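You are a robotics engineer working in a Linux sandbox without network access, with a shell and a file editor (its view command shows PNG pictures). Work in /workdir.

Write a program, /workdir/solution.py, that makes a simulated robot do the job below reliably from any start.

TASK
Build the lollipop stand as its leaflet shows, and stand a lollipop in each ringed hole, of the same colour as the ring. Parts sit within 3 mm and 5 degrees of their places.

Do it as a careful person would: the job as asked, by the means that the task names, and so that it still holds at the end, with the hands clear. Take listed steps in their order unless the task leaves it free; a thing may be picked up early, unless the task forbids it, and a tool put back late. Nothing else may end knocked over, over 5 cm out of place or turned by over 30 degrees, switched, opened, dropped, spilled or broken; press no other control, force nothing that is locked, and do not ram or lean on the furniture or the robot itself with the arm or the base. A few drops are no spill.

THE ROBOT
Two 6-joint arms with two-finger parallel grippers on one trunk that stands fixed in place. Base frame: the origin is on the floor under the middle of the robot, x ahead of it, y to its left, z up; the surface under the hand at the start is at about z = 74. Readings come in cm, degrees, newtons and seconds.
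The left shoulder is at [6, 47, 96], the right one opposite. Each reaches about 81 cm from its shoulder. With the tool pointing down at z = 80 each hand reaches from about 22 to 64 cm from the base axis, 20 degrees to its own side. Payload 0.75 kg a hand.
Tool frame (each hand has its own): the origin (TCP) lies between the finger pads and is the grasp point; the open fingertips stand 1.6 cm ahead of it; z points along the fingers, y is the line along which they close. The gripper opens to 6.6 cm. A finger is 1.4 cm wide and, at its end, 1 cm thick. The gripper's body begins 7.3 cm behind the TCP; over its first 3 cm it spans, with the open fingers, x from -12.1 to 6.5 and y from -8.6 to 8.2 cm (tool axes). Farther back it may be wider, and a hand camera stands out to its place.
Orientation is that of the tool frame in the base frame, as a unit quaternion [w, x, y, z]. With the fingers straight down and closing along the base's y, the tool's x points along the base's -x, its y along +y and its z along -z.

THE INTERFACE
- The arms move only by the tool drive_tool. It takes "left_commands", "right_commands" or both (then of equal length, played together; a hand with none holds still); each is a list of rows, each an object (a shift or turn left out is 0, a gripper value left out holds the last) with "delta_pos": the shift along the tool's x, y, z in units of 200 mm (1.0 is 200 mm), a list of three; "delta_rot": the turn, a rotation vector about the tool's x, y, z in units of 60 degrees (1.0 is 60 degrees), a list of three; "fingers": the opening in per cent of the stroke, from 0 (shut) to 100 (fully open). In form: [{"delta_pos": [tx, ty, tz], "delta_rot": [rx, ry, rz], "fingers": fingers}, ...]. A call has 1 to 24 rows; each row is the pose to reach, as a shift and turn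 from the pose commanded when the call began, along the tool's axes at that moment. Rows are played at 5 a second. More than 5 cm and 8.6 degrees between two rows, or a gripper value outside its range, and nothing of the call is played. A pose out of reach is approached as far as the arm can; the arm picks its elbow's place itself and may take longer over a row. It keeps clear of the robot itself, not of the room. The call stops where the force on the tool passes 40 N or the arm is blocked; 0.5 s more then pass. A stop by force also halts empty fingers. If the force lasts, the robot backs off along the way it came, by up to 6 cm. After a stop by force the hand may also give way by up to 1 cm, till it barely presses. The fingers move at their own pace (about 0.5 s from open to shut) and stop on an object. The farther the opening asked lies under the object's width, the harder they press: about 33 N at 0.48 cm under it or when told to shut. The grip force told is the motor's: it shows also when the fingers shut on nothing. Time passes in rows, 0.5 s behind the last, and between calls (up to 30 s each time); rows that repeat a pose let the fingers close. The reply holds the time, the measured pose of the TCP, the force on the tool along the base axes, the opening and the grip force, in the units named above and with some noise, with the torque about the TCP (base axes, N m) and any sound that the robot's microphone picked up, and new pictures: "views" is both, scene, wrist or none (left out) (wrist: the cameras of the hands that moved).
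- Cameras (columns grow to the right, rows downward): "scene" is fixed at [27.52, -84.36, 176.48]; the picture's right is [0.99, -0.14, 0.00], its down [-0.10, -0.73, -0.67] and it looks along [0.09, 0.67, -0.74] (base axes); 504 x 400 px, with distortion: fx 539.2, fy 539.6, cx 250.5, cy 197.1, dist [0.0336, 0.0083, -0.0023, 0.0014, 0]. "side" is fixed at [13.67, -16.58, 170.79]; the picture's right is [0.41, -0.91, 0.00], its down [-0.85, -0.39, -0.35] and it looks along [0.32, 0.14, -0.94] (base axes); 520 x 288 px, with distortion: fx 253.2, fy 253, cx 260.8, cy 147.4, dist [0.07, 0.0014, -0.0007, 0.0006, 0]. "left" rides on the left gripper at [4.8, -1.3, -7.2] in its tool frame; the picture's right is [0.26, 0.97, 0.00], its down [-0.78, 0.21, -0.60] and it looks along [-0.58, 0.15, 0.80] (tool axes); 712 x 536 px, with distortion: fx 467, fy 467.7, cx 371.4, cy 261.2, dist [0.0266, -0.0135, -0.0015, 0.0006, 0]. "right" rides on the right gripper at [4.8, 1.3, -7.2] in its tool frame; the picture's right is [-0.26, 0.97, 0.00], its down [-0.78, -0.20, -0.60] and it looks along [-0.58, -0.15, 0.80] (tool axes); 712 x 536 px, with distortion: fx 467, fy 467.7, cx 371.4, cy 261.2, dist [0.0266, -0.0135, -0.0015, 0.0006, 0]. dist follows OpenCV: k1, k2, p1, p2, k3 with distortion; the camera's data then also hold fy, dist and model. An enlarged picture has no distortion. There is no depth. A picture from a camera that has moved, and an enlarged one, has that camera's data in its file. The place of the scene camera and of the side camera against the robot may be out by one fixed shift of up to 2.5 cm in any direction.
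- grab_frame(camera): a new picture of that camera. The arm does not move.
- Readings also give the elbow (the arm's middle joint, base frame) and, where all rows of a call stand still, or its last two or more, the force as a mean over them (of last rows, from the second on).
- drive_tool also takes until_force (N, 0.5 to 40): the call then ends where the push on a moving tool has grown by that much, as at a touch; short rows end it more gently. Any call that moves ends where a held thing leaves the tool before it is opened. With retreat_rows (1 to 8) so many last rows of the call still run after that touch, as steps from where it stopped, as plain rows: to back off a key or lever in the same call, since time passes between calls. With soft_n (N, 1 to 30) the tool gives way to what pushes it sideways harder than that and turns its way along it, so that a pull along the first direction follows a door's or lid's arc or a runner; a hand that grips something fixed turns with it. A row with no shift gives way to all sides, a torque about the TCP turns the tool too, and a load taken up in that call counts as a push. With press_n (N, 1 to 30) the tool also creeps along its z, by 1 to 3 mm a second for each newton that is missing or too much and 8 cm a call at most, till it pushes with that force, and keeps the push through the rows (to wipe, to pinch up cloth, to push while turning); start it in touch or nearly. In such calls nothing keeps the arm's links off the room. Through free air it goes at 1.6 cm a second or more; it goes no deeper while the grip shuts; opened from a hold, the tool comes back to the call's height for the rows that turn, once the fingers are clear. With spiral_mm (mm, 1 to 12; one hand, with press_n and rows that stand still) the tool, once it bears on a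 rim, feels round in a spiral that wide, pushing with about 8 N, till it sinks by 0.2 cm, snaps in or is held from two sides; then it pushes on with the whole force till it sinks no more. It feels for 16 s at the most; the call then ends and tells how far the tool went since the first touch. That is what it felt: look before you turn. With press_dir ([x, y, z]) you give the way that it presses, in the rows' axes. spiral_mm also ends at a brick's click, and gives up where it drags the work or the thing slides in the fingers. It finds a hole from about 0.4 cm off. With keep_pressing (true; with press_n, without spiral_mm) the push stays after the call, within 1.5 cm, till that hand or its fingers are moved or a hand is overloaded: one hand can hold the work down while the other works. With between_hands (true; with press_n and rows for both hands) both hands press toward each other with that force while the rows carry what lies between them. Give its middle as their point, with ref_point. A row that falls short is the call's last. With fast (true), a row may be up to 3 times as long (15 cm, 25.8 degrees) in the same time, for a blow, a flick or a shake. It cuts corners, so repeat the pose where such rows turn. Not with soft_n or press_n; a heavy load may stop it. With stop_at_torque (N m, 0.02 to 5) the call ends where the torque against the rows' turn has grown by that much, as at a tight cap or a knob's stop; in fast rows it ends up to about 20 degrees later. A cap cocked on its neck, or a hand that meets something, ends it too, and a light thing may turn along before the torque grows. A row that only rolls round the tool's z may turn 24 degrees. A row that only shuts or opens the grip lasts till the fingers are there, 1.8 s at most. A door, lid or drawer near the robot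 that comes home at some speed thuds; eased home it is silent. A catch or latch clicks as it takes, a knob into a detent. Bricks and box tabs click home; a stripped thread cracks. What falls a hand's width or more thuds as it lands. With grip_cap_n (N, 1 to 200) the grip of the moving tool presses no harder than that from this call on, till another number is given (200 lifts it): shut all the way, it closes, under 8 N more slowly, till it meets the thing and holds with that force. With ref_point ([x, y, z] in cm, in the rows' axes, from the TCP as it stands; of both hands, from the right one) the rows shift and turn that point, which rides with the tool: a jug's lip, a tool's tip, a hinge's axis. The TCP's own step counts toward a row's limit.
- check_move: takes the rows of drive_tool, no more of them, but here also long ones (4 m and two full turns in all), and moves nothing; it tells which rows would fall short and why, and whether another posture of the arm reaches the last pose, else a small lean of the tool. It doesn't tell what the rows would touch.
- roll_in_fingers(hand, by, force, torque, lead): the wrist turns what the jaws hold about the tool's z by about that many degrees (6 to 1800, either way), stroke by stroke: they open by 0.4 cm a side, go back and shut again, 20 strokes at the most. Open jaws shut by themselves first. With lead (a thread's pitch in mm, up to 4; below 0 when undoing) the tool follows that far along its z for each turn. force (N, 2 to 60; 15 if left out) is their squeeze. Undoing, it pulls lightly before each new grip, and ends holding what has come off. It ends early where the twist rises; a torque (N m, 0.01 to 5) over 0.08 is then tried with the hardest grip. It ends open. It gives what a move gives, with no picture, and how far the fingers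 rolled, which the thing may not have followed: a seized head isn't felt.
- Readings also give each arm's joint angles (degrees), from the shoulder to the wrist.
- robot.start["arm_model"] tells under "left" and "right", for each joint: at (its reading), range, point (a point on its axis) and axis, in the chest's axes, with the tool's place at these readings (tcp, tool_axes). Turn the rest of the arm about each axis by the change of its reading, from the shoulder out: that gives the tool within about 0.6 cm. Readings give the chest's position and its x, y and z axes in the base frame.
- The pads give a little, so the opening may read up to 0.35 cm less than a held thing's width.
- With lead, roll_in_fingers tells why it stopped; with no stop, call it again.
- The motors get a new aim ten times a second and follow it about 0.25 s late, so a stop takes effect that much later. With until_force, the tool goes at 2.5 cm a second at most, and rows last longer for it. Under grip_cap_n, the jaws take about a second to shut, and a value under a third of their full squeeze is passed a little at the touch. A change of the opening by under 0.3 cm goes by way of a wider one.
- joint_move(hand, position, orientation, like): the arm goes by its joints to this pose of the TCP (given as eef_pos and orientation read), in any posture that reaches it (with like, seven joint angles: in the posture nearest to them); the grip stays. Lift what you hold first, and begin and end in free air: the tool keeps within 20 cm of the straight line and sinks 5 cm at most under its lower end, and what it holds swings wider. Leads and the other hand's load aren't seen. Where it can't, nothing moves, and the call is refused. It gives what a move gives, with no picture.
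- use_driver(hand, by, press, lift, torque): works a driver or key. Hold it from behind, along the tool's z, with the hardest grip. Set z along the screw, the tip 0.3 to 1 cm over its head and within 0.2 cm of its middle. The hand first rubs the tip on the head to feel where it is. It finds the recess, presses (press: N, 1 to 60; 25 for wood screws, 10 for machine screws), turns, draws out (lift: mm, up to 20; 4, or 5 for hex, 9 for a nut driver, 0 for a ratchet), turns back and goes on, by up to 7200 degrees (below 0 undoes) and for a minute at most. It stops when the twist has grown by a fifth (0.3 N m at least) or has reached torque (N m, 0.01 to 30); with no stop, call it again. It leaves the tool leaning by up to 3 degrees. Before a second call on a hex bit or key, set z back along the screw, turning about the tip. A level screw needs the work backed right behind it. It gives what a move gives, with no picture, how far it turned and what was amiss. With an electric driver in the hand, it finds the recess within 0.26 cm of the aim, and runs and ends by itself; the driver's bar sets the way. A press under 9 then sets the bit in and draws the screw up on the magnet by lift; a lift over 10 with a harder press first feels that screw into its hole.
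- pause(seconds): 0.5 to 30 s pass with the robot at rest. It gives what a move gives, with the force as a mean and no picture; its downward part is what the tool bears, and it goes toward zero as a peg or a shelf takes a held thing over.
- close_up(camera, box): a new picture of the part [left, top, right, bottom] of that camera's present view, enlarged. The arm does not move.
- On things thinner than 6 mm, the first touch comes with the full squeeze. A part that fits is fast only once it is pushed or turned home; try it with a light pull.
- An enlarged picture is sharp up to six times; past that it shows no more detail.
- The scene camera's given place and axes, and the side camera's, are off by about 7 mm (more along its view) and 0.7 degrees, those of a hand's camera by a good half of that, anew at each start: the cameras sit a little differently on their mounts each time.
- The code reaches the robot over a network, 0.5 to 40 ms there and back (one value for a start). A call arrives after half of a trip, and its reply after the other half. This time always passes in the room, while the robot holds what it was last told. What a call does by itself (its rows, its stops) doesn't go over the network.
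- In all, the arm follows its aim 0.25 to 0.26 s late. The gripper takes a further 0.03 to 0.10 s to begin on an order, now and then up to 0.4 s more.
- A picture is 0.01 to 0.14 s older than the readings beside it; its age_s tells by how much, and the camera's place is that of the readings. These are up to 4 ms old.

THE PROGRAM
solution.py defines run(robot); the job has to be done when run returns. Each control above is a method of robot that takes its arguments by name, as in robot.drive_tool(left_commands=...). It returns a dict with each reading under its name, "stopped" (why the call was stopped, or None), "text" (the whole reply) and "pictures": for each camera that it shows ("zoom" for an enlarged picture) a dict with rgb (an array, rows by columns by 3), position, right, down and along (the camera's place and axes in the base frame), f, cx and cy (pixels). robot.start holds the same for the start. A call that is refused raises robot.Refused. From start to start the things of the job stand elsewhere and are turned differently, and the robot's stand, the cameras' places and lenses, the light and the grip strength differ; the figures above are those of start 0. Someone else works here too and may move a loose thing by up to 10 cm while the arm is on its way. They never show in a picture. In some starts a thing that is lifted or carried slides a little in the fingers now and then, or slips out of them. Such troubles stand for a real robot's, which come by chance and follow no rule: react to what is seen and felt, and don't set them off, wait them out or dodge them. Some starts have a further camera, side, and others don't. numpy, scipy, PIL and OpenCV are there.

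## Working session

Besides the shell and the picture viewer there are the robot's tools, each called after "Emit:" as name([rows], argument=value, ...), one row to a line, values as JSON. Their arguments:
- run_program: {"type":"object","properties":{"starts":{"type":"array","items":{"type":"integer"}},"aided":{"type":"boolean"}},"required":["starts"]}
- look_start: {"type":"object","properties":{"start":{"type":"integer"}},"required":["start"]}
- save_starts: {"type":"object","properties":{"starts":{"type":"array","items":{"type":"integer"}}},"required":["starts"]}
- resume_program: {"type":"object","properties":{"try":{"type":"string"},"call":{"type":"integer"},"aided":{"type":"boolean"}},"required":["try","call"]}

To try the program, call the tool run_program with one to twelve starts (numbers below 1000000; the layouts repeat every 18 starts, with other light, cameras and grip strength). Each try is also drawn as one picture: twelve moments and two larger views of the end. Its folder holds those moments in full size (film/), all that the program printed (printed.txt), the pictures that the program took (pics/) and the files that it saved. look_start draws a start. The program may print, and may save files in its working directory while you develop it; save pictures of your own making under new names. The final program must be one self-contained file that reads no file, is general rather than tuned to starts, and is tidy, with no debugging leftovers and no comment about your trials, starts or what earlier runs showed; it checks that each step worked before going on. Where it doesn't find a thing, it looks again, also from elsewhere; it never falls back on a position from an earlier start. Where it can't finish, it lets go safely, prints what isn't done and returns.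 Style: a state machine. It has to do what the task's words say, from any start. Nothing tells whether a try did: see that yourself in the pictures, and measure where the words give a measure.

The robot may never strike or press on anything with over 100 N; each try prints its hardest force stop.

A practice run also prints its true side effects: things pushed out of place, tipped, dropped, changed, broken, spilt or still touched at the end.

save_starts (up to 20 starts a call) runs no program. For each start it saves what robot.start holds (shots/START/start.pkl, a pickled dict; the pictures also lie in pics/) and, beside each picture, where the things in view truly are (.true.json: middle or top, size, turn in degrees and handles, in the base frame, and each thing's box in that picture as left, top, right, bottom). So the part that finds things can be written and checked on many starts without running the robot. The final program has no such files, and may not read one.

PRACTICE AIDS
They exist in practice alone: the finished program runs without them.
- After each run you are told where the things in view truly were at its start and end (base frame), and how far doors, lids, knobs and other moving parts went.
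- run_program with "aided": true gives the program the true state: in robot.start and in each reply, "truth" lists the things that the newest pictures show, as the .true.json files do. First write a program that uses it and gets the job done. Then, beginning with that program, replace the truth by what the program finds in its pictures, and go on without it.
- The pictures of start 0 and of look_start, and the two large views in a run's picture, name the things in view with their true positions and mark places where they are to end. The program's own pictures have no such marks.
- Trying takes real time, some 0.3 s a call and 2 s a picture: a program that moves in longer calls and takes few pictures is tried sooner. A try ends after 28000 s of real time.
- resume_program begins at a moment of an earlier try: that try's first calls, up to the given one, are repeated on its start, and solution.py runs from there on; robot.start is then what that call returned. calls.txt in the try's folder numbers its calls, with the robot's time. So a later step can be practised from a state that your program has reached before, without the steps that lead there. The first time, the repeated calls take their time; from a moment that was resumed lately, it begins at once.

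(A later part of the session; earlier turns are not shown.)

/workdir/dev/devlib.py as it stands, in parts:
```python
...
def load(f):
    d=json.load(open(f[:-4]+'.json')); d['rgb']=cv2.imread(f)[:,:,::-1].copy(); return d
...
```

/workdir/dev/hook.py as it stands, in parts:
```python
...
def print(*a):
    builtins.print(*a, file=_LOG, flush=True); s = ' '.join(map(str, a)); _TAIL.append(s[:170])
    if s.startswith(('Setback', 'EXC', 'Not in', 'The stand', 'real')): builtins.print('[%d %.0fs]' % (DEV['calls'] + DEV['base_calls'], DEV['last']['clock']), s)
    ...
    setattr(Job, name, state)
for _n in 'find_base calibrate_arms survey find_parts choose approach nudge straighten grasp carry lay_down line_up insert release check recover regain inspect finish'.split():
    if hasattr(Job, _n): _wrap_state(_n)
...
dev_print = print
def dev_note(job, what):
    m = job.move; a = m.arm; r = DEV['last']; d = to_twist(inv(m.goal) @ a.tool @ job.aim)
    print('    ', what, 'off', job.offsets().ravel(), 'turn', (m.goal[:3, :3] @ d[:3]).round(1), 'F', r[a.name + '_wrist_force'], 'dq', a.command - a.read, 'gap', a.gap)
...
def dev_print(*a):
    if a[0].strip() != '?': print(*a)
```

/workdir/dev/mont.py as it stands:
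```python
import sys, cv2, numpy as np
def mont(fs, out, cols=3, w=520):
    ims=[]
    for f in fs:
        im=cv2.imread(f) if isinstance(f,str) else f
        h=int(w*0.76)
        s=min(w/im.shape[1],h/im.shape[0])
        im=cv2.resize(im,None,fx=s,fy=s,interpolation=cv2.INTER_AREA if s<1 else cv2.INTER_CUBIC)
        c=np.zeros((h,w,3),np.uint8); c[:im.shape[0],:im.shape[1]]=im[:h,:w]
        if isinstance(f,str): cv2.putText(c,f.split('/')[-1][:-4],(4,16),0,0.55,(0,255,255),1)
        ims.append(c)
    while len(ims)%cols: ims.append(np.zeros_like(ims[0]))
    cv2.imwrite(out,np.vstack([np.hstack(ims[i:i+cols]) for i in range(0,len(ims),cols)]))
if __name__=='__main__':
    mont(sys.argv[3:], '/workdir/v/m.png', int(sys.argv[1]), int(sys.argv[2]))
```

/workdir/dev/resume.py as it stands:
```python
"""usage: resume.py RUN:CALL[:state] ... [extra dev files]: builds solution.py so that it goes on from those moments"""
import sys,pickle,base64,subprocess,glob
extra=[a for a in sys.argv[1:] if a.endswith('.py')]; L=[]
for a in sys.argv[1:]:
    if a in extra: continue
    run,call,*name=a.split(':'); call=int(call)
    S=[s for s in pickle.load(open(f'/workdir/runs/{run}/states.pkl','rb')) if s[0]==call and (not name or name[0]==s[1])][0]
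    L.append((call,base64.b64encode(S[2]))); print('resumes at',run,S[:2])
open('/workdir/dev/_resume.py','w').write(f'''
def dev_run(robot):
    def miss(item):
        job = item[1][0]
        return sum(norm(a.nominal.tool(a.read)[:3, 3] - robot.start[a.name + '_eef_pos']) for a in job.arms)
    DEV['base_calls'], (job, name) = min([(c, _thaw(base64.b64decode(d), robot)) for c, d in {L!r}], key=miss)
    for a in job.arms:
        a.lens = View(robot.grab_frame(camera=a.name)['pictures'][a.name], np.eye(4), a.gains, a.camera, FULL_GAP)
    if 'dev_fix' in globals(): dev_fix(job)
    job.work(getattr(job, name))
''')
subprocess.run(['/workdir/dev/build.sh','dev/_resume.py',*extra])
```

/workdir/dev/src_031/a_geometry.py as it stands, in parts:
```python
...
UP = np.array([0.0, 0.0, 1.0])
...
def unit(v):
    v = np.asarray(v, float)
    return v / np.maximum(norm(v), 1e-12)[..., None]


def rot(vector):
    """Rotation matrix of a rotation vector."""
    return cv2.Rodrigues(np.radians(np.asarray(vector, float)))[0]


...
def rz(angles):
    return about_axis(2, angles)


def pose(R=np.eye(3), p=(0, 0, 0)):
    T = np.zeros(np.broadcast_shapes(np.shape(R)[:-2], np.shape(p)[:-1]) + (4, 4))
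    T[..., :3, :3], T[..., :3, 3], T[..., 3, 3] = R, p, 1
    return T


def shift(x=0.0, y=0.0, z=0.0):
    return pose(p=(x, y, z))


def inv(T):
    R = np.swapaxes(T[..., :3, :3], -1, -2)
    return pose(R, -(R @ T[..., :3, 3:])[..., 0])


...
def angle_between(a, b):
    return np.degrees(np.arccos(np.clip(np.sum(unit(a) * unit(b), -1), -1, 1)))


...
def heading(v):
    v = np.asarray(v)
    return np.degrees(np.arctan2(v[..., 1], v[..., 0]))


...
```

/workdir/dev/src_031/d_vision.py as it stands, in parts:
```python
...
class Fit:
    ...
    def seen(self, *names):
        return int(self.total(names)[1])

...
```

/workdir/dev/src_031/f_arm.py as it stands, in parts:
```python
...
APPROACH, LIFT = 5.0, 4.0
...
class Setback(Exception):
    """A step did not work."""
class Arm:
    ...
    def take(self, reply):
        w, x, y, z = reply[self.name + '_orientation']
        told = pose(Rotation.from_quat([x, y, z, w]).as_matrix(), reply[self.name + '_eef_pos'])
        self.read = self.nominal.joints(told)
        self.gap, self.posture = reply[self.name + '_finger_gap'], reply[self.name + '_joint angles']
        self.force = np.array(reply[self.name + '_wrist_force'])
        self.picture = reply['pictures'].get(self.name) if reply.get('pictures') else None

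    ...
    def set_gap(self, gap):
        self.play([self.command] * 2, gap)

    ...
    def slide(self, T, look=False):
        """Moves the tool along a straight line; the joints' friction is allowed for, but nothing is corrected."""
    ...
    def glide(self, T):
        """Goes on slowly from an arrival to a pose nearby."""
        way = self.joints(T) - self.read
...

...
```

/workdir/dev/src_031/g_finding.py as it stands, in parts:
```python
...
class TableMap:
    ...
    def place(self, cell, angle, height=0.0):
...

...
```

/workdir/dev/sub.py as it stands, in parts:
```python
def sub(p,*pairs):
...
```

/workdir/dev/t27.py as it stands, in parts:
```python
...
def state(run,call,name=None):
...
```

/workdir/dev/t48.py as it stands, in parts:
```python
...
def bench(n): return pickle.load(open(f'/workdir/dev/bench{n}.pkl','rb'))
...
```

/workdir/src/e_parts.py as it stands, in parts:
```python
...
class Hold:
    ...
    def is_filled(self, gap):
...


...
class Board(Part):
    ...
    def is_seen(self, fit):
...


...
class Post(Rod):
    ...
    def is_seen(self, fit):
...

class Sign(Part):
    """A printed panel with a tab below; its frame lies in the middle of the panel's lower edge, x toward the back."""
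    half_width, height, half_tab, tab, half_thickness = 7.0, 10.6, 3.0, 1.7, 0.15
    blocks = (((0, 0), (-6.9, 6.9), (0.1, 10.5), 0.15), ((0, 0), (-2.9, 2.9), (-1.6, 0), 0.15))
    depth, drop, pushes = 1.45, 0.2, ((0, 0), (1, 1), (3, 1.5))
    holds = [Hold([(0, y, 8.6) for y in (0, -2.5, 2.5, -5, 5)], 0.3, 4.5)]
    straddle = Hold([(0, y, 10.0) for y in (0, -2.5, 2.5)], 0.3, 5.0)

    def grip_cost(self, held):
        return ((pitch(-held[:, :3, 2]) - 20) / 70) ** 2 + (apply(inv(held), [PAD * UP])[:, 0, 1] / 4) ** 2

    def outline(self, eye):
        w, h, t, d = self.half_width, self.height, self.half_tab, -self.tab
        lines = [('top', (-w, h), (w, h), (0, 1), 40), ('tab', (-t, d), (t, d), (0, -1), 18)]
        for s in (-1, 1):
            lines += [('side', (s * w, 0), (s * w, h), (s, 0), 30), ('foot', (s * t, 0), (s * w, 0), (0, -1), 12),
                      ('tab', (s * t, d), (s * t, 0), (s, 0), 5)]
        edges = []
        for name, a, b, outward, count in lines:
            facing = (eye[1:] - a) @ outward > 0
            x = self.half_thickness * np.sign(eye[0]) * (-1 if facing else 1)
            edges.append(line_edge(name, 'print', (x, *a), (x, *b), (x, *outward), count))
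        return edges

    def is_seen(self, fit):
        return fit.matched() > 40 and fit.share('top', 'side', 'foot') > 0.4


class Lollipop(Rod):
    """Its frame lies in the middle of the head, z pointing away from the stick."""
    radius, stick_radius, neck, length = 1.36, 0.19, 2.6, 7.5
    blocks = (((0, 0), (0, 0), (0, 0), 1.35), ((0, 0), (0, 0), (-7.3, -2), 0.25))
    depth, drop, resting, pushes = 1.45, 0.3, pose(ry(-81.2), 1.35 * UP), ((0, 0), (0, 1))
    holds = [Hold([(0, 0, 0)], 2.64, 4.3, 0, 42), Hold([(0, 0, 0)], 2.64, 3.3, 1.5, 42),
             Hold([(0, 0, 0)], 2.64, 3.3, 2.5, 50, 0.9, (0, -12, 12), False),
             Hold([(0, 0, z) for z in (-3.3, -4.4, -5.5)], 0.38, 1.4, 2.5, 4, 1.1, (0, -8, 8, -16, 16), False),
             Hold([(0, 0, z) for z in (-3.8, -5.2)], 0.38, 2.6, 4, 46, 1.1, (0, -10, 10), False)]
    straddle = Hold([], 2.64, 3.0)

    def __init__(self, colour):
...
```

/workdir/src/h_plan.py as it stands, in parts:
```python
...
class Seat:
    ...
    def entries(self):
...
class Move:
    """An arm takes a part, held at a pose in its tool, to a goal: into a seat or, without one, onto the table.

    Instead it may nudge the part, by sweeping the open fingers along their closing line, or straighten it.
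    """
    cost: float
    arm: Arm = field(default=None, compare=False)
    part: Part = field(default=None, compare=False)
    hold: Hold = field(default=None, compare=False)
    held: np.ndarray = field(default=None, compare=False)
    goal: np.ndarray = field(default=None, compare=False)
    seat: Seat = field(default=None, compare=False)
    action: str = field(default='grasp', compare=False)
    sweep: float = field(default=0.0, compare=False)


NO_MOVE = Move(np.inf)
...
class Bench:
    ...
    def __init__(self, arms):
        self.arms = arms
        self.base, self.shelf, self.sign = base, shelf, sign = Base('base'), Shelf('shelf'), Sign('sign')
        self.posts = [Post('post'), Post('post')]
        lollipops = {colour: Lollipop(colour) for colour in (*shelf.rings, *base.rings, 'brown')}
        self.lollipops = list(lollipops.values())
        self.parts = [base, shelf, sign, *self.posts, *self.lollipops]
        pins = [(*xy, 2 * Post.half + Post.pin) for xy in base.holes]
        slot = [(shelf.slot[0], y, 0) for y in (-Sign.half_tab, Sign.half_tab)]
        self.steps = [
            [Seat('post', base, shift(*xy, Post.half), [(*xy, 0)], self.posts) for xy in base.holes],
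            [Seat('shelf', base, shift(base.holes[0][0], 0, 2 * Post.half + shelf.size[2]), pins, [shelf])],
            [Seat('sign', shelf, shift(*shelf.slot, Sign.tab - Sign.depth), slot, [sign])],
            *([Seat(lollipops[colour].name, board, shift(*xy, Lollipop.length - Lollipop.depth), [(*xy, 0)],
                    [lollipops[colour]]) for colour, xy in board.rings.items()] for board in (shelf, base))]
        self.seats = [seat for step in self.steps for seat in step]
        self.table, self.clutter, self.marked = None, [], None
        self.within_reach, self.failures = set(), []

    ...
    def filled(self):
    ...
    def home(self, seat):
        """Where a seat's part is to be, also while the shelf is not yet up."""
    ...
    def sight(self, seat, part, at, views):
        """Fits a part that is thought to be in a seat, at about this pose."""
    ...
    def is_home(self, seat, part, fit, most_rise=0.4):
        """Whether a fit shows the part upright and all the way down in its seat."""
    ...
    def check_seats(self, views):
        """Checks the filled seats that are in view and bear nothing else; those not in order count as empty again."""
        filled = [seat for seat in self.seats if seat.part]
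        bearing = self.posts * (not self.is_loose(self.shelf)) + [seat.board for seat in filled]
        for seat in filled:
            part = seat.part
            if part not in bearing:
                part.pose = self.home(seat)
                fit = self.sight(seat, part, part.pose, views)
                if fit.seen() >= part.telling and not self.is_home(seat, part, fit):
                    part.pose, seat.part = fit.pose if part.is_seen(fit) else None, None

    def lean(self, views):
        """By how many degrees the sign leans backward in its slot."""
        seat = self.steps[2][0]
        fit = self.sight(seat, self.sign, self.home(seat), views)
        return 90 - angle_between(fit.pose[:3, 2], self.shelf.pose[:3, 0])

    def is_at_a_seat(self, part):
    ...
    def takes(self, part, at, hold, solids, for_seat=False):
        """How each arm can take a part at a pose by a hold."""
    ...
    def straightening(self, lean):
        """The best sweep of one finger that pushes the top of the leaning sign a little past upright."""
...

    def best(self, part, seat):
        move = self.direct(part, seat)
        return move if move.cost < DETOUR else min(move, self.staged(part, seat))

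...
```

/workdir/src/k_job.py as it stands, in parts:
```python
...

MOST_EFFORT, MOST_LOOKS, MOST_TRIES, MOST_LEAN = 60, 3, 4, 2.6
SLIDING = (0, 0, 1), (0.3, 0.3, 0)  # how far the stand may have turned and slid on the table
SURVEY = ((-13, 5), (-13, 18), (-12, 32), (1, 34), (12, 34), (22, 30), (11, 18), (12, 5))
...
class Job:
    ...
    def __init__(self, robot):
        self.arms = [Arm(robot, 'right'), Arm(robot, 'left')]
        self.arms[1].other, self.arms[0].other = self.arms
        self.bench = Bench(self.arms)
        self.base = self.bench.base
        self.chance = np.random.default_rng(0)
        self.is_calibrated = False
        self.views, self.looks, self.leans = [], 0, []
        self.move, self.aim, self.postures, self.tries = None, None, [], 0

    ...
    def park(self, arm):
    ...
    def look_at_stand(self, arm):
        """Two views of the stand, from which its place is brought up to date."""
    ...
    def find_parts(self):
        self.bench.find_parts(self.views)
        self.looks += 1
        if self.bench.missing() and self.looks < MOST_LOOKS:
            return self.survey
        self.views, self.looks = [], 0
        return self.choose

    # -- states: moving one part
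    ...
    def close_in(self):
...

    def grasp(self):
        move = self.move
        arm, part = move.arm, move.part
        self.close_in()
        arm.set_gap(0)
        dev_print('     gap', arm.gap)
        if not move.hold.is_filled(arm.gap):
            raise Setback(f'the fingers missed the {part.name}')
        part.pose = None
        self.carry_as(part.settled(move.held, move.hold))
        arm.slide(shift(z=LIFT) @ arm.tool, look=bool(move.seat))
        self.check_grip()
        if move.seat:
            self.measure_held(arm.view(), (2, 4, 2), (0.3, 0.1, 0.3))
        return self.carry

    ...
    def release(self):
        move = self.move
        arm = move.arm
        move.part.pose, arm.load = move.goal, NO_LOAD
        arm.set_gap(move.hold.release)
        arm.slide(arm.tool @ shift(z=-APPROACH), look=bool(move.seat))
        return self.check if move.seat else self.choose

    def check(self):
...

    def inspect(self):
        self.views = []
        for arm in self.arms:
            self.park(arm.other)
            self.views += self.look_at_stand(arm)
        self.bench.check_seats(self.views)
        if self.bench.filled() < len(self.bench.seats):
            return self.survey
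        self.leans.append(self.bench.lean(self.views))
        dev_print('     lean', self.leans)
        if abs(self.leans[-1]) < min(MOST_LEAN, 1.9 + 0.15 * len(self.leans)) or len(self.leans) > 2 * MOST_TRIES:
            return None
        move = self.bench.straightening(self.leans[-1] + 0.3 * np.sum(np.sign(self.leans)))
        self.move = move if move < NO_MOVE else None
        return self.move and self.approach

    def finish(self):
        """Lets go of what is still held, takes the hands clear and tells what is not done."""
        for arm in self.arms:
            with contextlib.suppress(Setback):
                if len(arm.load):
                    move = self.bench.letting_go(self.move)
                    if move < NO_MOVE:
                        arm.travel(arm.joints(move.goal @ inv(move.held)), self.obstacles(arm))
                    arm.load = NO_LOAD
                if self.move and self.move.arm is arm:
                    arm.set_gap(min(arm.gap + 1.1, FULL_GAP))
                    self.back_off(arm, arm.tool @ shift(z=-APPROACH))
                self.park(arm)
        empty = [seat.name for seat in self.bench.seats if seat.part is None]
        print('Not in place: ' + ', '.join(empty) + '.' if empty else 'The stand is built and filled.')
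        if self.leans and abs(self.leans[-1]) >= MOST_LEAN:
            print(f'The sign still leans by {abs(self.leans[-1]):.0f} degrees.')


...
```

Emit:
resume_program(try="033_start145", call=168)

```text
start 145: the program ran to its end; ended at 566 s after 119 calls; force stops 0; side effects: lo pink is still touched; lo pink does not stay where it was left; picture: runs/039_start145/film.png
truly, at the start (base frame, cm): stand post middle [36.7, -20.5, 79.5], turned -76.0 degrees; stand post middle [38.4, -27.3, 79.5], turned -76.0 degrees; stand shelf middle [35.2, -0.7, 74.9], turned -89.0 degrees; lollipop sign middle [46.5, -21.7, 80.7], turned -76.0 degrees; purple lollipop middle [57.9, -11.2, 74.9], turned -27.0 degrees; blue lollipop middle [38.0, 32.1, 74.9], turned -123.0 degrees; pink lollipop middle [49.8, 33.7, 74.9], turned -108.0 degrees; red lollipop middle [64.0, 30.8, 74.9], turned -22.0 degrees; yellow lollipop middle [55.3, 13.6, 74.9], turned 75.0 degrees; green lollipop middle [32.4, 14.5, 74.9], turned -135.0 degrees; orange lollipop middle [32.8, 22.9, 76.0], turned -88.0 degrees; brown lollipop middle [43.4, 19.7, 78.8], turned -129.0 degrees; lollipop holder middle [46.8, 23.0, 75.0], turned -90.0 degrees; stand base middle [46.8, 1.5, 75.3], turned -90.0 degrees; parts holder middle [41.9, -22.8, 75.0], turned -76.0 degrees; folded orange t-shirt middle [47.0, 49.5, 77.1], turned -89.0 degrees
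truly, at the end (base frame, cm): stand post middle [50.3, -7.1, 80.1], turned 95.0 degrees; stand post middle [50.3, 10.1, 80.1], turned -95.0 degrees; stand shelf middle [50.3, 1.5, 84.5], turned -90.0 degrees; lollipop sign middle [52.1, 1.4, 90.1], turned -90.0 degrees; purple lollipop middle [58.2, -17.2, 74.9], turned -14.0 degrees; blue lollipop middle [38.0, 32.1, 74.9], turned -123.0 degrees; pink lollipop middle [49.1, -2.4, 91.3], turned 88.0 degrees; red lollipop middle [64.0, 30.8, 74.9], turned -22.0 degrees; yellow lollipop middle [30.3, 38.2, 74.9], turned -9.0 degrees; green lollipop middle [32.4, 14.5, 74.9], turned -135.0 degrees; orange lollipop middle [32.8, 22.9, 76.0], turned -88.0 degrees; parts holder middle [41.7, -22.9, 75.0], turned -75.0 degrees; stand base middle [46.8, 1.5, 75.3], turned -90.0 degrees; brown lollipop middle [43.4, 19.7, 78.8], turned -129.0 degrees; lollipop leaflet middle [73.2, -4.8, 87.3], turned -91.0 degrees; green toffee middle [38.5, -37.5, 75.2], turned -89.0 degrees
[287 566s] EXCEPTION     self.sight_tip()
    ~~~~~~~~~~~~~~^^
  File "solution.py", line 2123, in sight_tip
    raise Setback(f'the tip of the {part.name} is not to be seen')
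<run_path>.Setback: the tip of the pink lollipop is not to be seen

filled 4
[287 566s] real 158 s, cpu 11 s
```

```bash
cd /workdir; grep '^>>' runs/039_start145/log.txt; tail -22 runs/039_start145/log.txt | cut -c1-220
```

```text
>> 0 0.3 0.5 0.3 cage ( 0.02  0.06  0.00| 0.4) -0.01 ( 0.34  0.42  0.00| 4.3) 0.20 ( 0.41 -0.21  0.01| 3.6) away ( 0.41 -0.18  0.02| 3.5)
>> 1 0.15 0.5 0.3 cage (-0.00  0.03  0.02| 0.2) -0.09 ( 0.13  0.40  0.00| 3.4) 0.01 ( 0.26 -0.37  0.01| 3.5) away ( 0.25 -0.40  0.00| 3.7)
>> 2 0.3 0.5 0.3 cage ( 0.09  0.15  0.02| 1.2) 0.09 ( 0.15  0.58 -0.01| 5.0) -0.02 (-0.08 -0.31  0.02| 2.5) away (-0.07 -0.34  0.01| 2.6)
>> 3 0.15 0.5 0.3 cage ( 0.04  0.21  0.00| 1.5) -0.11 (-0.03  0.43  0.00| 3.6) 0.08 (-0.05 -0.24 -0.00| 1.7) away (-0.07 -0.25  0.03| 1.9)
>> 4 0.3 0.5 0.3 cage (-0.51  0.07 -0.09| 4.3) -0.21 (-0.37  0.34 -0.14| 3.9) -0.02 (-0.54 -0.26 -0.12| 5.0) away (-0.65 -0.20 -0.01| 5.8)
[239 500s] line_up 
     tip at [0.74 0.65 0.  ] beside [ 0.17  0.88 -0.  ] pitch 73.2 [-0.03  0.03  0.68]
     tip at [0.08 0.94 0.  ] beside [ 0.17  0.88 -0.  ] pitch 72.9 [-0.01  0.01  0.62]
     hover off [ 0.04 -0.04  2.22] turn [-0.1 -0.2 -0.1] F [0.5, -0.3, 1.1] dq [ 0.25  1.    0.12  0.21  0.25 -0.35] gap 2.6
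>> 3 0.15 0.5 0.3 cage ( 0.04  0.21  0.00| 1.5) -0.11 (-0.03  0.43  0.00| 3.6) 0.08 (-0.05 -0.24 -0.00| 1.7) away (-0.07 -0.25  0.03| 1.9)
[261 528s] line_up 
     tip at [0.68 0.87 0.  ] beside [ 0.17  0.88 -0.  ] pitch 72.7 [0.06 0.02 0.7 ]
     tip at [0.32 0.82 0.  ] beside [0.17 0.88 0.  ] pitch 72.7 [0.06 0.01 0.7 ]
     hover off [0.05 0.08 2.09] turn [-0.1 -0.   0. ] F [-1.0, -0.1, 1.4] dq [ 0.17  1.17 -0.16  0.19  0.21 -0.17] gap 2.58
>> 4 0.3 0.5 0.3 cage (-0.51  0.07 -0.09| 4.3) -0.21 (-0.37  0.34 -0.14| 3.9) -0.02 (-0.54 -0.26 -0.12| 5.0) away (-0.65 -0.20 -0.01| 5.8)
[283 557s] line_up 
     tip at [0.67 0.42 0.  ] beside [ 0.17  0.88 -0.  ] pitch 73.2 [0.07 0.01 0.67]
     tip at [1.34 0.49 0.  ] beside [ 0.17  0.88 -0.  ] pitch 65.9 [0.05 0.02 0.7 ]
     tip at [-0.85  1.3   0.  ] beside [0.17 0.88 0.  ] pitch 73.1 [0.08 0.01 0.65]
     tip at [0.18 0.86 0.  ] beside [ 0.17  0.88 -0.  ] pitch 73.1 [0.07 0.02 0.67]
EXCEPTION     self.sight_tip()
    ~~~~~~~~~~~~~~^^
  File "solution.py", line 2123, in sight_tip
    raise Setback(f'the tip of the {part.name} is not to be seen')
<run_path>.Setback: the tip of the pink lollipop is not to be seen

real 158 s, cpu 11 s
```

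```bash
cd /workdir; cp -r src dev/src_039; cd dev; cat sub.py; cat > /tmp/ed1.py <<'EOF'
from sub import sub
sub('src/k_job.py',
("MOST_EFFORT, MOST_LOOKS, MOST_TRIES, MOST_LEAN = 60, 3, 4, 2.6\n",
 "MOST_EFFORT, MOST_LOOKS, MOST_TRIES, MOST_INSPECTIONS = 60, 3, 4, 14\n"),
("        self.views, self.looks, self.leans = [], 0, []\n",
 "        self.views, self.looks = [], 0\n        self.inspections, self.leaning, self.pushes = 0, [], 0\n"),
('''    def grasp(self):
        move = self.move
        arm, part = move.arm, move.part
        self.close_in()
        arm.set_gap(0)
        dev_print('     gap', arm.gap)
        if not move.hold.is_filled(arm.gap):
            raise Setback(f'the fingers missed the {part.name}')
        part.pose = None
''', '''    def grip(self):
        move = self.move
        self.close_in()
        move.arm.set_gap(0)
        dev_print('     gap', move.arm.gap)
        if not move.hold.is_filled(move.arm.gap):
            raise Setback(f'the fingers missed the {move.part.name}')

    def set_upright(self):
        """Takes a leaning lollipop by its head and turns it upright where it stands."""
        self.grip()
        self.aim = self.move.held
        self.move.arm.glide(self.move.goal @ inv(self.aim))
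        dev_note(self, 'upright')
        return self.release

    def grasp(self):
        move = self.move
        arm, part = move.arm, move.part
        self.grip()
        part.pose = None
'''),
('''        arm.set_gap(move.hold.release)
        arm.slide(arm.tool @ shift(z=-APPROACH), look=bool(move.seat))
        return self.check if move.seat else self.choose
''', '''        if move.seat in self.bench.shallow_seats:
            self.rock()
        arm.set_gap(move.hold.release)
        tool = arm.tool
        arm.glide(tool @ shift(z=-2))
        arm.slide(tool @ shift(z=-APPROACH), look=bool(move.seat))
        return self.check if move.seat else self.choose

    def rock(self):
        """Tips a lollipop to and fro between the loose fingers, which leaves it nearly upright against the rim."""
        move = self.move
        arm, tool = move.arm, move.goal @ inv(self.aim)
        outward = move.seat.board.pose[:3, 1] * (1 if move.seat.place[1, 3] > 0 else -1)
        way = unit(tool[:3, 1] * [1, 1, 0]) * np.sign(tool[:3, 1] @ outward)
        tool[2, 3] = arm.tool[2, 3]
        arm.set_gap(move.hold.width + 0.3)
        for distance in (-0.6, 0.42):
            arm.glide(pose(p=distance * way) @ tool)
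            dev_print('     rocked', way[:2], distance, (arm.tool - tool)[:3, 3])
'''),
('''    def inspect(self):
        self.views = []
        for arm in self.arms:
            self.park(arm.other)
            self.views += self.look_at_stand(arm)
        self.bench.check_seats(self.views)
        if self.bench.filled() < len(self.bench.seats):
            return self.survey
        self.leans.append(self.bench.lean(self.views))
        dev_print('     lean', self.leans)
        if abs(self.leans[-1]) < min(MOST_LEAN, 1.9 + 0.15 * len(self.leans)) or len(self.leans) > 2 * MOST_TRIES:
            return None
        move = self.bench.straightening(self.leans[-1] + 0.3 * np.sum(np.sign(self.leans)))
        self.move = move if move < NO_MOVE else None
        return self.move and self.approach
''', '''    def inspect(self):
        """Looks the finished stand over from both sides, and sees to what leans too far."""
        bench, self.views = self.bench, []
        for arm in self.arms:
            self.park(arm.other)
            self.views += self.look_at_stand(arm)
        bench.check_seats(self.views)
        if bench.filled() < len(bench.seats):
            return self.survey
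        self.inspections += 1
        seats = [seat for seat in bench.shallow_seats if angle_between(seat.part.pose[:3, 2], UP) > Lollipop.most_lean]
        self.leaning, moves = [seat.part for seat in seats], map(bench.righting, seats)
        lean = 90 - angle_between(bench.sign.pose[:3, 2], bench.shelf.pose[:3, 0])
        dev_print('>>   lean %.1f' % lean, *('(%.2f %.2f|%.1f)' % (*(inv(bench.home(s)) @ s.part.pose)[:2, 3], angle_between(s.part.pose[:3, 2], UP)) for s in bench.seats[4:]))
        if abs(lean) > min(Sign.most_lean, 1.9 + 0.15 * self.inspections):
            self.pushes += np.sign(lean)
            self.leaning.append(bench.sign)
            moves = itertools.chain([bench.straightening(lean + 0.3 * self.pushes)], moves)
        if self.inspections < MOST_INSPECTIONS:
            self.move = next((move for move in moves if move < NO_MOVE), None)
        return self.move and self.approach
'''),
('''        if self.leans and abs(self.leans[-1]) >= MOST_LEAN:
            print(f'The sign still leans by {abs(self.leans[-1]):.0f} degrees.')
''', '''        for part in self.leaning:
            print(f'The {part.name} still leans.')
'''))
sub('src/e_parts.py',
("    depth, drop, pushes = 1.45, 0.2, ((0, 0), (1, 1), (3, 1.5))\n",
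 "    depth, drop, pushes, most_lean = 1.45, 0.2, ((0, 0), (1, 1), (3, 1.5)), 2.6\n"),
("    radius, stick_radius, neck, length = 1.36, 0.19, 2.6, 7.5\n",
 "    radius, stick_radius, neck, length, most_lean = 1.36, 0.19, 2.6, 7.5, 4.3\n"))
sub('src/h_plan.py',
("        self.seats = [seat for step in self.steps for seat in step]\n",
 "        self.seats, self.shallow_seats = [seat for step in self.steps for seat in step], self.steps[3]\n"),
("    Instead it may nudge the part, by sweeping the open fingers along their closing line, or straighten it.\n",
 "    Instead it may set the part upright, or nudge or straighten it by a sweep of the open fingers.\n"),
('''                if fit.seen() >= part.telling and not self.is_home(seat, part, fit):
                    part.pose, seat.part = fit.pose if part.is_seen(fit) else None, None

    def lean(self, views):
        """By how many degrees the sign leans backward in its slot."""
        seat = self.steps[2][0]
        fit = self.sight(seat, self.sign, self.home(seat), views)
        return 90 - angle_between(fit.pose[:3, 2], self.shelf.pose[:3, 0])
''', '''                if self.is_home(seat, part, fit):
                    part.pose = part.pose if isinstance(part, Board) else fit.pose
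                elif fit.seen() >= part.telling:
                    part.pose, seat.part = fit.pose if part.is_seen(fit) else None, None
'''),
('''    def best(self, part, seat):
''', '''    def righting(self, seat):
        """The best move that takes the lollipop in a seat by its head, to set it upright."""
        part, solids = seat.part, self.solids(seat.part)
        return min((Move(take.costs.min(), take.arm, part, hold, take.helds[np.argmin(take.costs)], self.home(seat),
                         seat, 'set_upright')
                    for hold in part.holds if hold.for_seat for take in self.takes(part, part.pose, hold, solids)),
                   default=NO_MOVE)

    def best(self, part, seat):
'''))
EOF
PYTHONPATH=. python3 /tmp/ed1.py; sed -i 's/nudge straighten grasp/nudge straighten set_upright grasp/' hook.py; cat t27.py; grep -n 'inspect' ../runs/033_start14[57]/log.txt
```

```text
def sub(p,*pairs):
    p='/workdir/'+p; s=open(p).read()
    for a,b in pairs:
        assert s.count(a)==1,(p,a,s.count(a))
        s=s.replace(a,b)
    open(p,'w').write(s)
from devlib import *
import zlib,io
class U(pickle.Unpickler):
    def persistent_load(s,p): return globals()[p[1]] if p[0]=='class' else None
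def state(run,call,name=None):
    S=[s for s in pickle.load(open(f'/workdir/runs/{run}/states.pkl','rb')) if s[0]==call and name in (None,s[1])][0]
    return U(io.BytesIO(zlib.decompress(S[2]))).load()[0]
if __name__=='__main__':
  for call in (164,193):
    j=state('017_start8',call); m=j.move; a=m.arm; w=j.other(a)
    c,r=a.spheres(a.read,load=NO_LOAD); print(call,a.name,a.read,w.read,'tool',a.tool[:3,3],a.tool[:3,2],a.tool[:3,1],'w',w.tool[:3,3],w.tool[:3,2])
    g=w.solid().distance(c)-r; print(' watcher',g.min(),np.argmin(g),c[np.argmin(g)])
    for p in j.bench.parts:
        if p.pose is not None:
            g=np.min([s.distance(c)-r for s in p.solids()],0)
            if g.min()<3: print(' ',p.name,g.min().round(2),hand_spheres(a.gap)[np.argmin(g)] if np.argmin(g)<len(hand_spheres(1)) else 'link')
../runs/033_start145/log.txt:335:[281 652s] inspect 
../runs/033_start147/log.txt:360:[316 764s] inspect 
```

```bash
cd /workdir/dev; cat devlib.py | head -20; cat > t70.py <<'EOF'
from t27 import *
import time
for run in ('033_start145','033_start147','033_start149','033_start152'):
    S=[s for s in pickle.load(open(f'/workdir/runs/{run}/states.pkl','rb')) if s[1]=='inspect'][0]
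    j=state(run,S[0],'inspect'); b=j.bench; b.shallow_seats=b.steps[3]
    def lean(seat,az,a):
        m=pose(p=seat.entries()[0]-0.7*UP); seat.part.pose=m@pose(rot(a*np.cross(UP,rz(az)[:,0])))@inv(m)@b.home(seat)
    for k,seat in enumerate(b.shallow_seats):
        out=[]
        for az in (0,90,180,270):
            for s,z in zip(b.shallow_seats,(270,270,90)): lean(s,z,2.8)
            lean(seat,az,5.5); t=time.time()
            m=b.righting(seat)
            if m<NO_MOVE:
                T=seat.part.pose@inv(m.held)
                out.append('%s c%.1f o%.1f lean%3.0f cl%4.0f'%(m.arm.name[0],m.cost,m.hold.opening,angle_between(T[:3,2],-UP),heading(T[:3,1])%180))
            else: out.append('none')
        print(run[-3:],k,' | '.join(out),'%.1fs'%(time.time()-t))
EOF
python3 t70.py
```

```text
import json, pickle, glob, os, sys, time
for _f in sorted(glob.glob('/workdir/src/*.py')):
    exec(compile(open(_f).read(), _f, 'exec'))
from mont import mont
np.set_printoptions(precision=2,suppress=True,linewidth=200)
def load(f):
    d=json.load(open(f[:-4]+'.json')); d['rgb']=cv2.imread(f)[:,:,::-1].copy(); return d
def rpose(r,h):
    w,x,y,z=r[h+'_orientation']
    return pose(Rotation.from_quat([x,y,z,w]).as_matrix(),r[h+'_eef_pos'])
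def bgr(v): return np.clip(v.rgb,0,255).astype(np.uint8)[:,:,::-1].copy()
def ortho(v,T,x0,x1,y0,y1,s,z=0):
    xs=np.arange(x1,x0,-1/s); ys=np.arange(y1,y0,-1/s)
    Y,X=np.meshgrid(ys,xs)
    uv=v.project(apply(T,np.stack([X,Y,np.full_like(X,z)],-1))).astype(np.float32)
    return cv2.remap(bgr(v),uv[...,0],uv[...,1],cv2.INTER_CUBIC)
def draw(v,outline,T,im=None,reach=2,scale=1):
    im=cv2.resize(bgr(v),None,fx=scale,fy=scale,interpolation=cv2.INTER_CUBIC) if im is None else im
    L=inv(v.at)@T
    for e in [e for e in outline(inv(L)[:3,3]) if len(e.points)]:
145 0 r c2.2 o4.3 lean 28 cl  99 | r c3.7 o3.3 lean 28 cl 119 | r c0.9 o4.3 lean 24 cl 119 | r c0.5 o4.3 lean 24 cl 109 0.2s
145 1 l c1.7 o4.3 lean 36 cl  89 | l c2.3 o4.3 lean 36 cl  89 | l c0.9 o4.3 lean 32 cl  79 | l c2.1 o4.3 lean 28 cl  69 0.1s
145 2 l c1.0 o4.3 lean 28 cl  89 | l c0.4 o4.3 lean 20 cl  79 | l c0.3 o4.3 lean 20 cl  69 | l c1.8 o4.3 lean 28 cl  69 0.1s
147 0 r c1.6 o4.3 lean 12 cl   0 | r c3.7 o3.3 lean 28 cl 120 | r c0.8 o4.3 lean 24 cl 120 | r c0.2 o4.3 lean  8 cl 100 0.2s
147 1 r c1.0 o4.3 lean 24 cl  90 | r c1.7 o4.3 lean 24 cl  90 | r c0.4 o4.3 lean 20 cl 100 | r c1.6 o4.3 lean 20 cl  90 0.1s
147 2 l c1.1 o4.3 lean 28 cl  90 | l c0.4 o4.3 lean 20 cl  70 | l c0.4 o4.3 lean 20 cl  70 | l c1.8 o4.3 lean 28 cl  70 0.1s
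149 0 r c2.2 o4.3 lean 28 cl 100 | r c3.8 o3.3 lean 28 cl 120 | r c0.9 o4.3 lean 28 cl 120 | r c0.6 o4.3 lean 24 cl 110 0.1s
149 1 l c1.7 o4.3 lean 36 cl  90 | l c2.3 o4.3 lean 36 cl  90 | l c0.8 o4.3 lean 32 cl  80 | l c2.1 o4.3 lean 28 cl  70 0.1s
149 2 l c1.0 o4.3 lean 28 cl  90 | l c0.4 o4.3 lean 20 cl  80 | l c0.3 o4.3 lean 20 cl  70 | l c1.8 o4.3 lean 28 cl  70 0.1s
152 0 r c1.7 o4.3 lean 16 cl   0 | r c3.7 o3.3 lean 28 cl 120 | r c0.8 o4.3 lean 24 cl 120 | r c0.2 o4.3 lean 16 cl  90 0.1s
152 1 r c0.9 o4.3 lean 24 cl  90 | r c1.7 o4.3 lean 20 cl  90 | r c0.3 o4.3 lean 16 cl 100 | r c1.6 o4.3 lean 20 cl  90 0.1s
152 2 r c1.4 o4.3 lean 32 cl  90 | r c0.8 o4.3 lean 28 cl 100 | r c0.7 o4.3 lean 28 cl 100 | r c2.0 o4.3 lean 28 cl  90 0.1s
```

```bash
cd /workdir/dev; cat > /tmp/ed2.py <<'EOF'
from sub import sub
sub('src/h_plan.py',
('''        """The best move that takes the lollipop in a seat by its head, to set it upright."""
        part, solids = seat.part, self.solids(seat.part)
        return min((Move(take.costs.min(), take.arm, part, hold, take.helds[np.argmin(take.costs)], self.home(seat),
                         seat, 'set_upright')
                    for hold in part.holds if hold.for_seat for take in self.takes(part, part.pose, hold, solids)),
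                   default=NO_MOVE)
''','''        """The best move that takes the lollipop in a seat by its head, closing along the board, to set it upright."""
        part, moves = seat.part, []
        for hold in part.holds[:2]:
            for take in self.takes(part, part.pose, hold, self.solids(part)):
                along = np.abs(take.helds[:, 1, 1])
                costs = np.where(along > 0.85, take.costs + 10 * (1 - along), np.inf)
                moves.append(Move(costs.min(), take.arm, part, hold, take.helds[np.argmin(costs)], self.home(seat),
                                  seat, 'set_upright'))
        return min(moves, default=NO_MOVE)
'''))
EOF
PYTHONPATH=. python3 /tmp/ed2.py; python3 t70.py | sed -n '1,4p;10p'; cat > fix5.py <<'EOF'
def dev_fix(job):
    job.inspections, job.leaning, job.pushes = 0, [], 0
    job.bench.shallow_seats = job.bench.steps[3]
EOF
cd ..; python3 dev/resume.py 033_start145:281:inspect dev/fix5.py
```

```text
145 0 r c2.4 o4.3 lean 28 cl  99 | r c5.1 o3.3 lean 28 cl 119 | r c1.6 o4.3 lean 24 cl 109 | r c0.8 o4.3 lean 28 cl  89 0.1s
145 1 l c1.7 o4.3 lean 36 cl  89 | l c2.3 o4.3 lean 36 cl  89 | l c1.0 o4.3 lean 32 cl  79 | l c2.6 o4.3 lean 36 cl  89 0.1s
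145 2 l c1.0 o4.3 lean 28 cl  89 | l c0.5 o4.3 lean 24 cl  89 | l c0.5 o4.3 lean 24 cl  89 | l c1.9 o4.3 lean 24 cl  89 0.1s
147 0 r c1.9 o4.3 lean 16 cl 100 | r c5.1 o3.3 lean 28 cl 120 | r c1.5 o4.3 lean 16 cl 110 | r c0.3 o4.3 lean 16 cl  90 0.2s
152 0 r c1.9 o4.3 lean 16 cl 100 | r c5.1 o3.3 lean 28 cl 120 | r c1.5 o4.3 lean 16 cl 110 | r c0.3 o4.3 lean 16 cl  90 0.1s
resumes at 033_start145 (281, 'inspect')
```

Emit:
resume_program(try="033_start145", call=281)

```text
start 145: the program ran to its end; ended at 717 s after 23 calls; force stops 0; side effects: none; picture: runs/040_start145/film.png
truly, at the start (base frame, cm): stand post middle [36.7, -20.5, 79.5], turned -76.0 degrees; stand post middle [38.4, -27.3, 79.5], turned -76.0 degrees; stand shelf middle [35.2, -0.7, 74.9], turned -89.0 degrees; lollipop sign middle [46.5, -21.7, 80.7], turned -76.0 degrees; purple lollipop middle [57.9, -11.2, 74.9], turned -27.0 degrees; blue lollipop middle [38.0, 32.1, 74.9], turned -123.0 degrees; pink lollipop middle [49.8, 33.7, 74.9], turned -108.0 degrees; red lollipop middle [64.0, 30.8, 74.9], turned -22.0 degrees; yellow lollipop middle [55.3, 13.6, 74.9], turned 75.0 degrees; green lollipop middle [32.4, 14.5, 74.9], turned -135.0 degrees; orange lollipop middle [32.8, 22.9, 76.0], turned -88.0 degrees; brown lollipop middle [43.4, 19.7, 78.8], turned -129.0 degrees; lollipop holder middle [46.8, 23.0, 75.0], turned -90.0 degrees; stand base middle [46.8, 1.5, 75.3], turned -90.0 degrees; parts holder middle [41.9, -22.8, 75.0], turned -76.0 degrees; folded orange t-shirt middle [47.0, 49.5, 77.1], turned -89.0 degrees
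truly, at the end (base frame, cm): stand post middle [50.3, -7.1, 80.1], turned 95.0 degrees; stand post middle [50.3, 10.1, 80.1], turned -95.0 degrees; stand shelf middle [50.3, 1.5, 84.5], turned -90.0 degrees; lollipop sign middle [51.6, 1.4, 90.1], turned -90.0 degrees; purple lollipop middle [49.8, 6.4, 88.4], turned 104.0 degrees; blue lollipop middle [49.7, 1.2, 88.4], turned 86.0 degrees; pink lollipop middle [49.5, -3.2, 88.4], turned 87.0 degrees; red lollipop middle [43.3, 9.2, 79.2], turned -26.0 degrees; yellow lollipop middle [43.3, 4.0, 79.2], turned 59.0 degrees; green lollipop middle [43.3, -1.0, 79.2], turned 48.0 degrees; orange lollipop middle [43.1, -5.9, 79.2], turned -122.0 degrees; green toffee middle [37.1, -48.1, 75.2], turned 77.0 degrees; folded orange t-shirt middle [47.0, 49.5, 77.1], turned -89.0 degrees; purple toffee middle [37.0, -43.0, 75.2], turned 172.0 degrees; green toffee middle [44.5, -43.7, 75.2], turned -96.0 degrees; low sweet bin middle [45.8, -51.0, 76.5], turned -90.0 degrees
[304 717s] The stand is built and filled.
filled 11
[304 717s] real 164 s, cpu 11 s
```

```bash
cd /workdir; grep -v ' fit' runs/040_start145/log.txt | cut -c1-200; grep -n 'lean\|home?' runs/033_start145/log.txt | tail -14
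```

```text
[283 651s] inspect 
     home? sign [-0.13 -0.06  0.05 -0.09 -0.06  0.02] 4.294207881509076
     home? pink lollipop [-0.12  0.13  0.08] 4.956818297067696
     home? blue lollipop [-0.09 -0.01  0.12] 5.424629199475836
     home? purple lollipop [-0.06 -0.    0.08] 3.7152258817445265
     home? orange lollipop [-0.09  0.1  -0.37] 1.7719384670410907
     home? green lollipop [-0.06  0.03 -0.36] 3.3135612439193656
     home? yellow lollipop [-0.02  0.01 -0.37] 2.083893500741967
     home? red lollipop [-0.03  0.06 -0.33] 3.955727280849437
>>   lean 4.3 (-0.08 0.65|5.0) (0.27 -0.46|5.4) (0.33 0.02|3.7) (-0.11 0.29|1.8) (0.29 0.10|3.3) (0.20 -0.01|2.1) (0.24 0.37|4.0)
[290 671s] approach ('sign', 'left', 0.3, array([51.51,  1.19]), 'straighten2.0')
[292 682s] straighten 
     miss [-0.16 -0.16  0.16] 1.9999999999999996
     miss [-0.   -0.03  0.05] 1.9999999999999996
[297 691s] choose 
[297 691s] inspect 
     home? sign [-0.21 -0.06  0.01 -0.21 -0.07  0.01] 1.3867747043007157
     home? pink lollipop [-0.13  0.12  0.06] 4.935658685689195
     home? blue lollipop [-0.1   0.01  0.09] 5.328880976892642
     home? purple lollipop [-0.05 -0.03  0.04] 3.74079703862481
     home? orange lollipop [-0.09  0.1  -0.4 ] 1.4789362877396934
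     home? green lollipop [-0.04  0.06 -0.41] 3.071726433675467
     home? yellow lollipop [ 0.02 -0.01 -0.42] 1.7501249403716872
     home? red lollipop [-0.04  0.07 -0.37] 3.851491720838882
>>   lean -1.4 (-0.15 0.63|4.9) (0.21 -0.46|5.3) (0.34 0.04|3.7) (-0.13 0.26|1.5) (0.29 0.08|3.1) (0.20 -0.03|1.8) (0.24 0.36|3.9)
[303 710s] finish 
The stand is built and filled.
The pink lollipop still leans.
The blue lollipop still leans.
real 164 s, cpu 11 s
220:     home? purple lollipop [-0.01  0.03 -0.06] 0.5906607416543741
244:     home? orange lollipop [ 0.02 -0.05 -0.33] 3.0140490628942955
275:     home? green lollipop [-0.    0.04 -0.38] 2.814029176334423
299:     home? yellow lollipop [ 0.    0.03 -0.29] 1.2714946815875725
333:     home? red lollipop [ 0.   -0.06 -0.41] 2.1523599214728453
339:     home? sign [-0.16 -0.    0.05 -0.09 -0.    0.01] 0.8126300224030845
341:     home? pink lollipop [-0.19  0.05  0.1 ] 5.788871329082962
343:     home? blue lollipop [-0.05  0.03  0.07] 5.139173408812049
345:     home? purple lollipop [-0.05 -0.03  0.05] 0.9520875701168021
347:     home? orange lollipop [-0.04  0.02 -0.35] 3.974342088751102
349:     home? green lollipop [-0.06  0.06 -0.37] 2.807513844560848
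351:     home? yellow lollipop [-0.06  0.02 -0.39] 0.6719039742719196
353:     home? red lollipop [-0.04 -0.03 -0.35] 2.121179111604645
355:     lean [np.float64(0.6841968898738315)]
```

```bash
cd /workdir/dev; cat > t71.py <<'EOF'
from t27 import *
j=state('040_start145',303,'finish'); b=j.bench
print(j.inspections, j.move)
for s in b.shallow_seats:
    print(s.part.pose); m=b.righting(s); print(m.cost)
    for hold in s.part.holds[:2]:
        for t in b.takes(s.part,s.part.pose,hold,b.solids(s.part)): print(t.arm.name,len(t.costs),np.abs(t.helds[:,1,1]).max())
EOF
python3 t71.py
```

```text
2 None
[[ 1.    0.01 -0.   49.07]
 [-0.01  1.    0.09 -3.16]
 [ 0.   -0.09  1.   91.54]
 [ 0.    0.    0.    1.  ]]
inf
[[ 1.    0.01  0.05 49.46]
 [-0.01  1.   -0.08  0.74]
 [-0.05  0.08  1.   91.56]
 [ 0.    0.    0.    1.  ]]
inf
[[ 1.    0.01  0.06 49.64]
 [-0.01  1.    0.01  6.23]
 [-0.06 -0.01  1.   91.53]
 [ 0.    0.    0.    1.  ]]
1.1863311303758965
right 4 0.9999478612156287
left 140 0.9999478612156287
right 4 0.9999478612156287
left 30 0.9999478612156287
```

```bash
cd /workdir/dev; cat > /tmp/ed3.py <<'EOF'
from sub import sub
sub('src/h_plan.py',
('''        """Checks the filled seats that are in view and bear nothing else; those not in order count as empty again."""
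        filled = [seat for seat in self.seats if seat.part]
''','''        """Checks the filled seats that are in view and bear nothing else; those not in order count as empty again.

        Returns the poses in which the parts were seen that are in order.
        """
        filled, seen = [seat for seat in self.seats if seat.part], {}
'''),
('''                    part.pose = part.pose if isinstance(part, Board) else fit.pose
                elif fit.seen() >= part.telling:
                    part.pose, seat.part = fit.pose if part.is_seen(fit) else None, None
''','''                    seen[part] = fit.pose
                elif fit.seen() >= part.telling:
                    part.pose, seat.part = fit.pose if part.is_seen(fit) else None, None
        return seen
'''),
('''    def righting(self, seat):
        """The best move that takes the lollipop in a seat by its head, closing along the board, to set it upright."""
        part, moves = seat.part, []
        for hold in part.holds[:2]:
            for take in self.takes(part, part.pose, hold, self.solids(part)):
''','''    def righting(self, seat, at):
        """The best move that takes a leaning lollipop by its head, closing along the board, to set it upright."""
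        part, moves = seat.part, []
        part.pose = at
        for hold in part.holds[:2]:
            for take in self.takes(part, at, hold, self.solids(part)):
'''))
sub('src/k_job.py',
('''        bench.check_seats(self.views)
        if bench.filled() < len(bench.seats):
            return self.survey
        self.inspections += 1
        seats = [seat for seat in bench.shallow_seats if angle_between(seat.part.pose[:3, 2], UP) > Lollipop.most_lean]
        self.leaning, moves = [seat.part for seat in seats], map(bench.righting, seats)
        lean = 90 - angle_between(bench.sign.pose[:3, 2], bench.shelf.pose[:3, 0])
        dev_print('>>   lean %.1f' % lean, *('(%.2f %.2f|%.1f)' % (*(inv(bench.home(s)) @ s.part.pose)[:2, 3], angle_between(s.part.pose[:3, 2], UP)) for s in bench.seats[4:]))
''','''        seen = {part: part.pose for part in bench.parts} | bench.check_seats(self.views)
        if bench.filled() < len(bench.seats):
            return self.survey
        self.inspections += 1
        seats = [seat for seat in bench.shallow_seats if angle_between(seen[seat.part][:3, 2], UP) > Lollipop.most_lean]
        self.leaning, moves = [seat.part for seat in seats], (bench.righting(seat, seen[seat.part]) for seat in seats)
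        lean = 90 - angle_between(seen[bench.sign][:3, 2], bench.shelf.pose[:3, 0])
        dev_print('>>   lean %.1f' % lean, *('(%.2f %.2f|%.1f)' % (*(inv(bench.home(s)) @ seen[s.part])[:2, 3], angle_between(seen[s.part][:3, 2], UP)) for s in bench.seats[4:]))
'''))
EOF
PYTHONPATH=. python3 /tmp/ed3.py; cd ..; python3 dev/resume.py 033_start145:281:inspect dev/fix5.py
```

```text
resumes at 033_start145 (281, 'inspect')
```

Emit:
resume_program(try="033_start145", call=281)

```text
start 145: the program ran to its end; ended at 1243 s after 211 calls; force stops 0; side effects: none; picture: runs/041_start145/film.png
truly, at the start (base frame, cm): stand post middle [36.7, -20.5, 79.5], turned -76.0 degrees; stand post middle [38.4, -27.3, 79.5], turned -76.0 degrees; stand shelf middle [35.2, -0.7, 74.9], turned -89.0 degrees; lollipop sign middle [46.5, -21.7, 80.7], turned -76.0 degrees; purple lollipop middle [57.9, -11.2, 74.9], turned -27.0 degrees; blue lollipop middle [38.0, 32.1, 74.9], turned -123.0 degrees; pink lollipop middle [49.8, 33.7, 74.9], turned -108.0 degrees; red lollipop middle [64.0, 30.8, 74.9], turned -22.0 degrees; yellow lollipop middle [55.3, 13.6, 74.9], turned 75.0 degrees; green lollipop middle [32.4, 14.5, 74.9], turned -135.0 degrees; orange lollipop middle [32.8, 22.9, 76.0], turned -88.0 degrees; brown lollipop middle [43.4, 19.7, 78.8], turned -129.0 degrees; lollipop holder middle [46.8, 23.0, 75.0], turned -90.0 degrees; stand base middle [46.8, 1.5, 75.3], turned -90.0 degrees; parts holder middle [41.9, -22.8, 75.0], turned -76.0 degrees; folded orange t-shirt middle [47.0, 49.5, 77.1], turned -89.0 degrees
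truly, at the end (base frame, cm): stand post middle [50.3, -7.1, 80.1], turned 95.0 degrees; stand post middle [50.3, 10.1, 80.1], turned -95.0 degrees; stand shelf middle [50.4, 1.5, 84.5], turned -90.0 degrees; lollipop sign middle [52.1, 1.4, 90.1], turned -90.0 degrees; purple lollipop middle [49.5, 6.9, 88.4], turned 104.0 degrees; blue lollipop middle [49.3, 1.2, 88.4], turned 75.0 degrees; pink lollipop middle [49.7, -3.7, 88.4], turned 83.0 degrees; red lollipop middle [43.3, 9.2, 79.2], turned -26.0 degrees; yellow lollipop middle [43.3, 4.0, 79.2], turned 59.0 degrees; green lollipop middle [43.4, -1.0, 79.2], turned 48.0 degrees; orange lollipop middle [43.1, -5.8, 79.2], turned -122.0 degrees; green toffee middle [37.1, -48.1, 75.2], turned 77.0 degrees; folded orange t-shirt middle [47.0, 49.5, 77.1], turned -89.0 degrees; purple toffee middle [37.0, -43.0, 75.2], turned 172.0 degrees; green toffee middle [44.5, -43.7, 75.2], turned -96.0 degrees; low sweet bin middle [45.8, -51.0, 76.5], turned -90.0 degrees
[492 1243s] The stand is built and filled.
filled 11
[492 1243s] real 439 s, cpu 83 s
```

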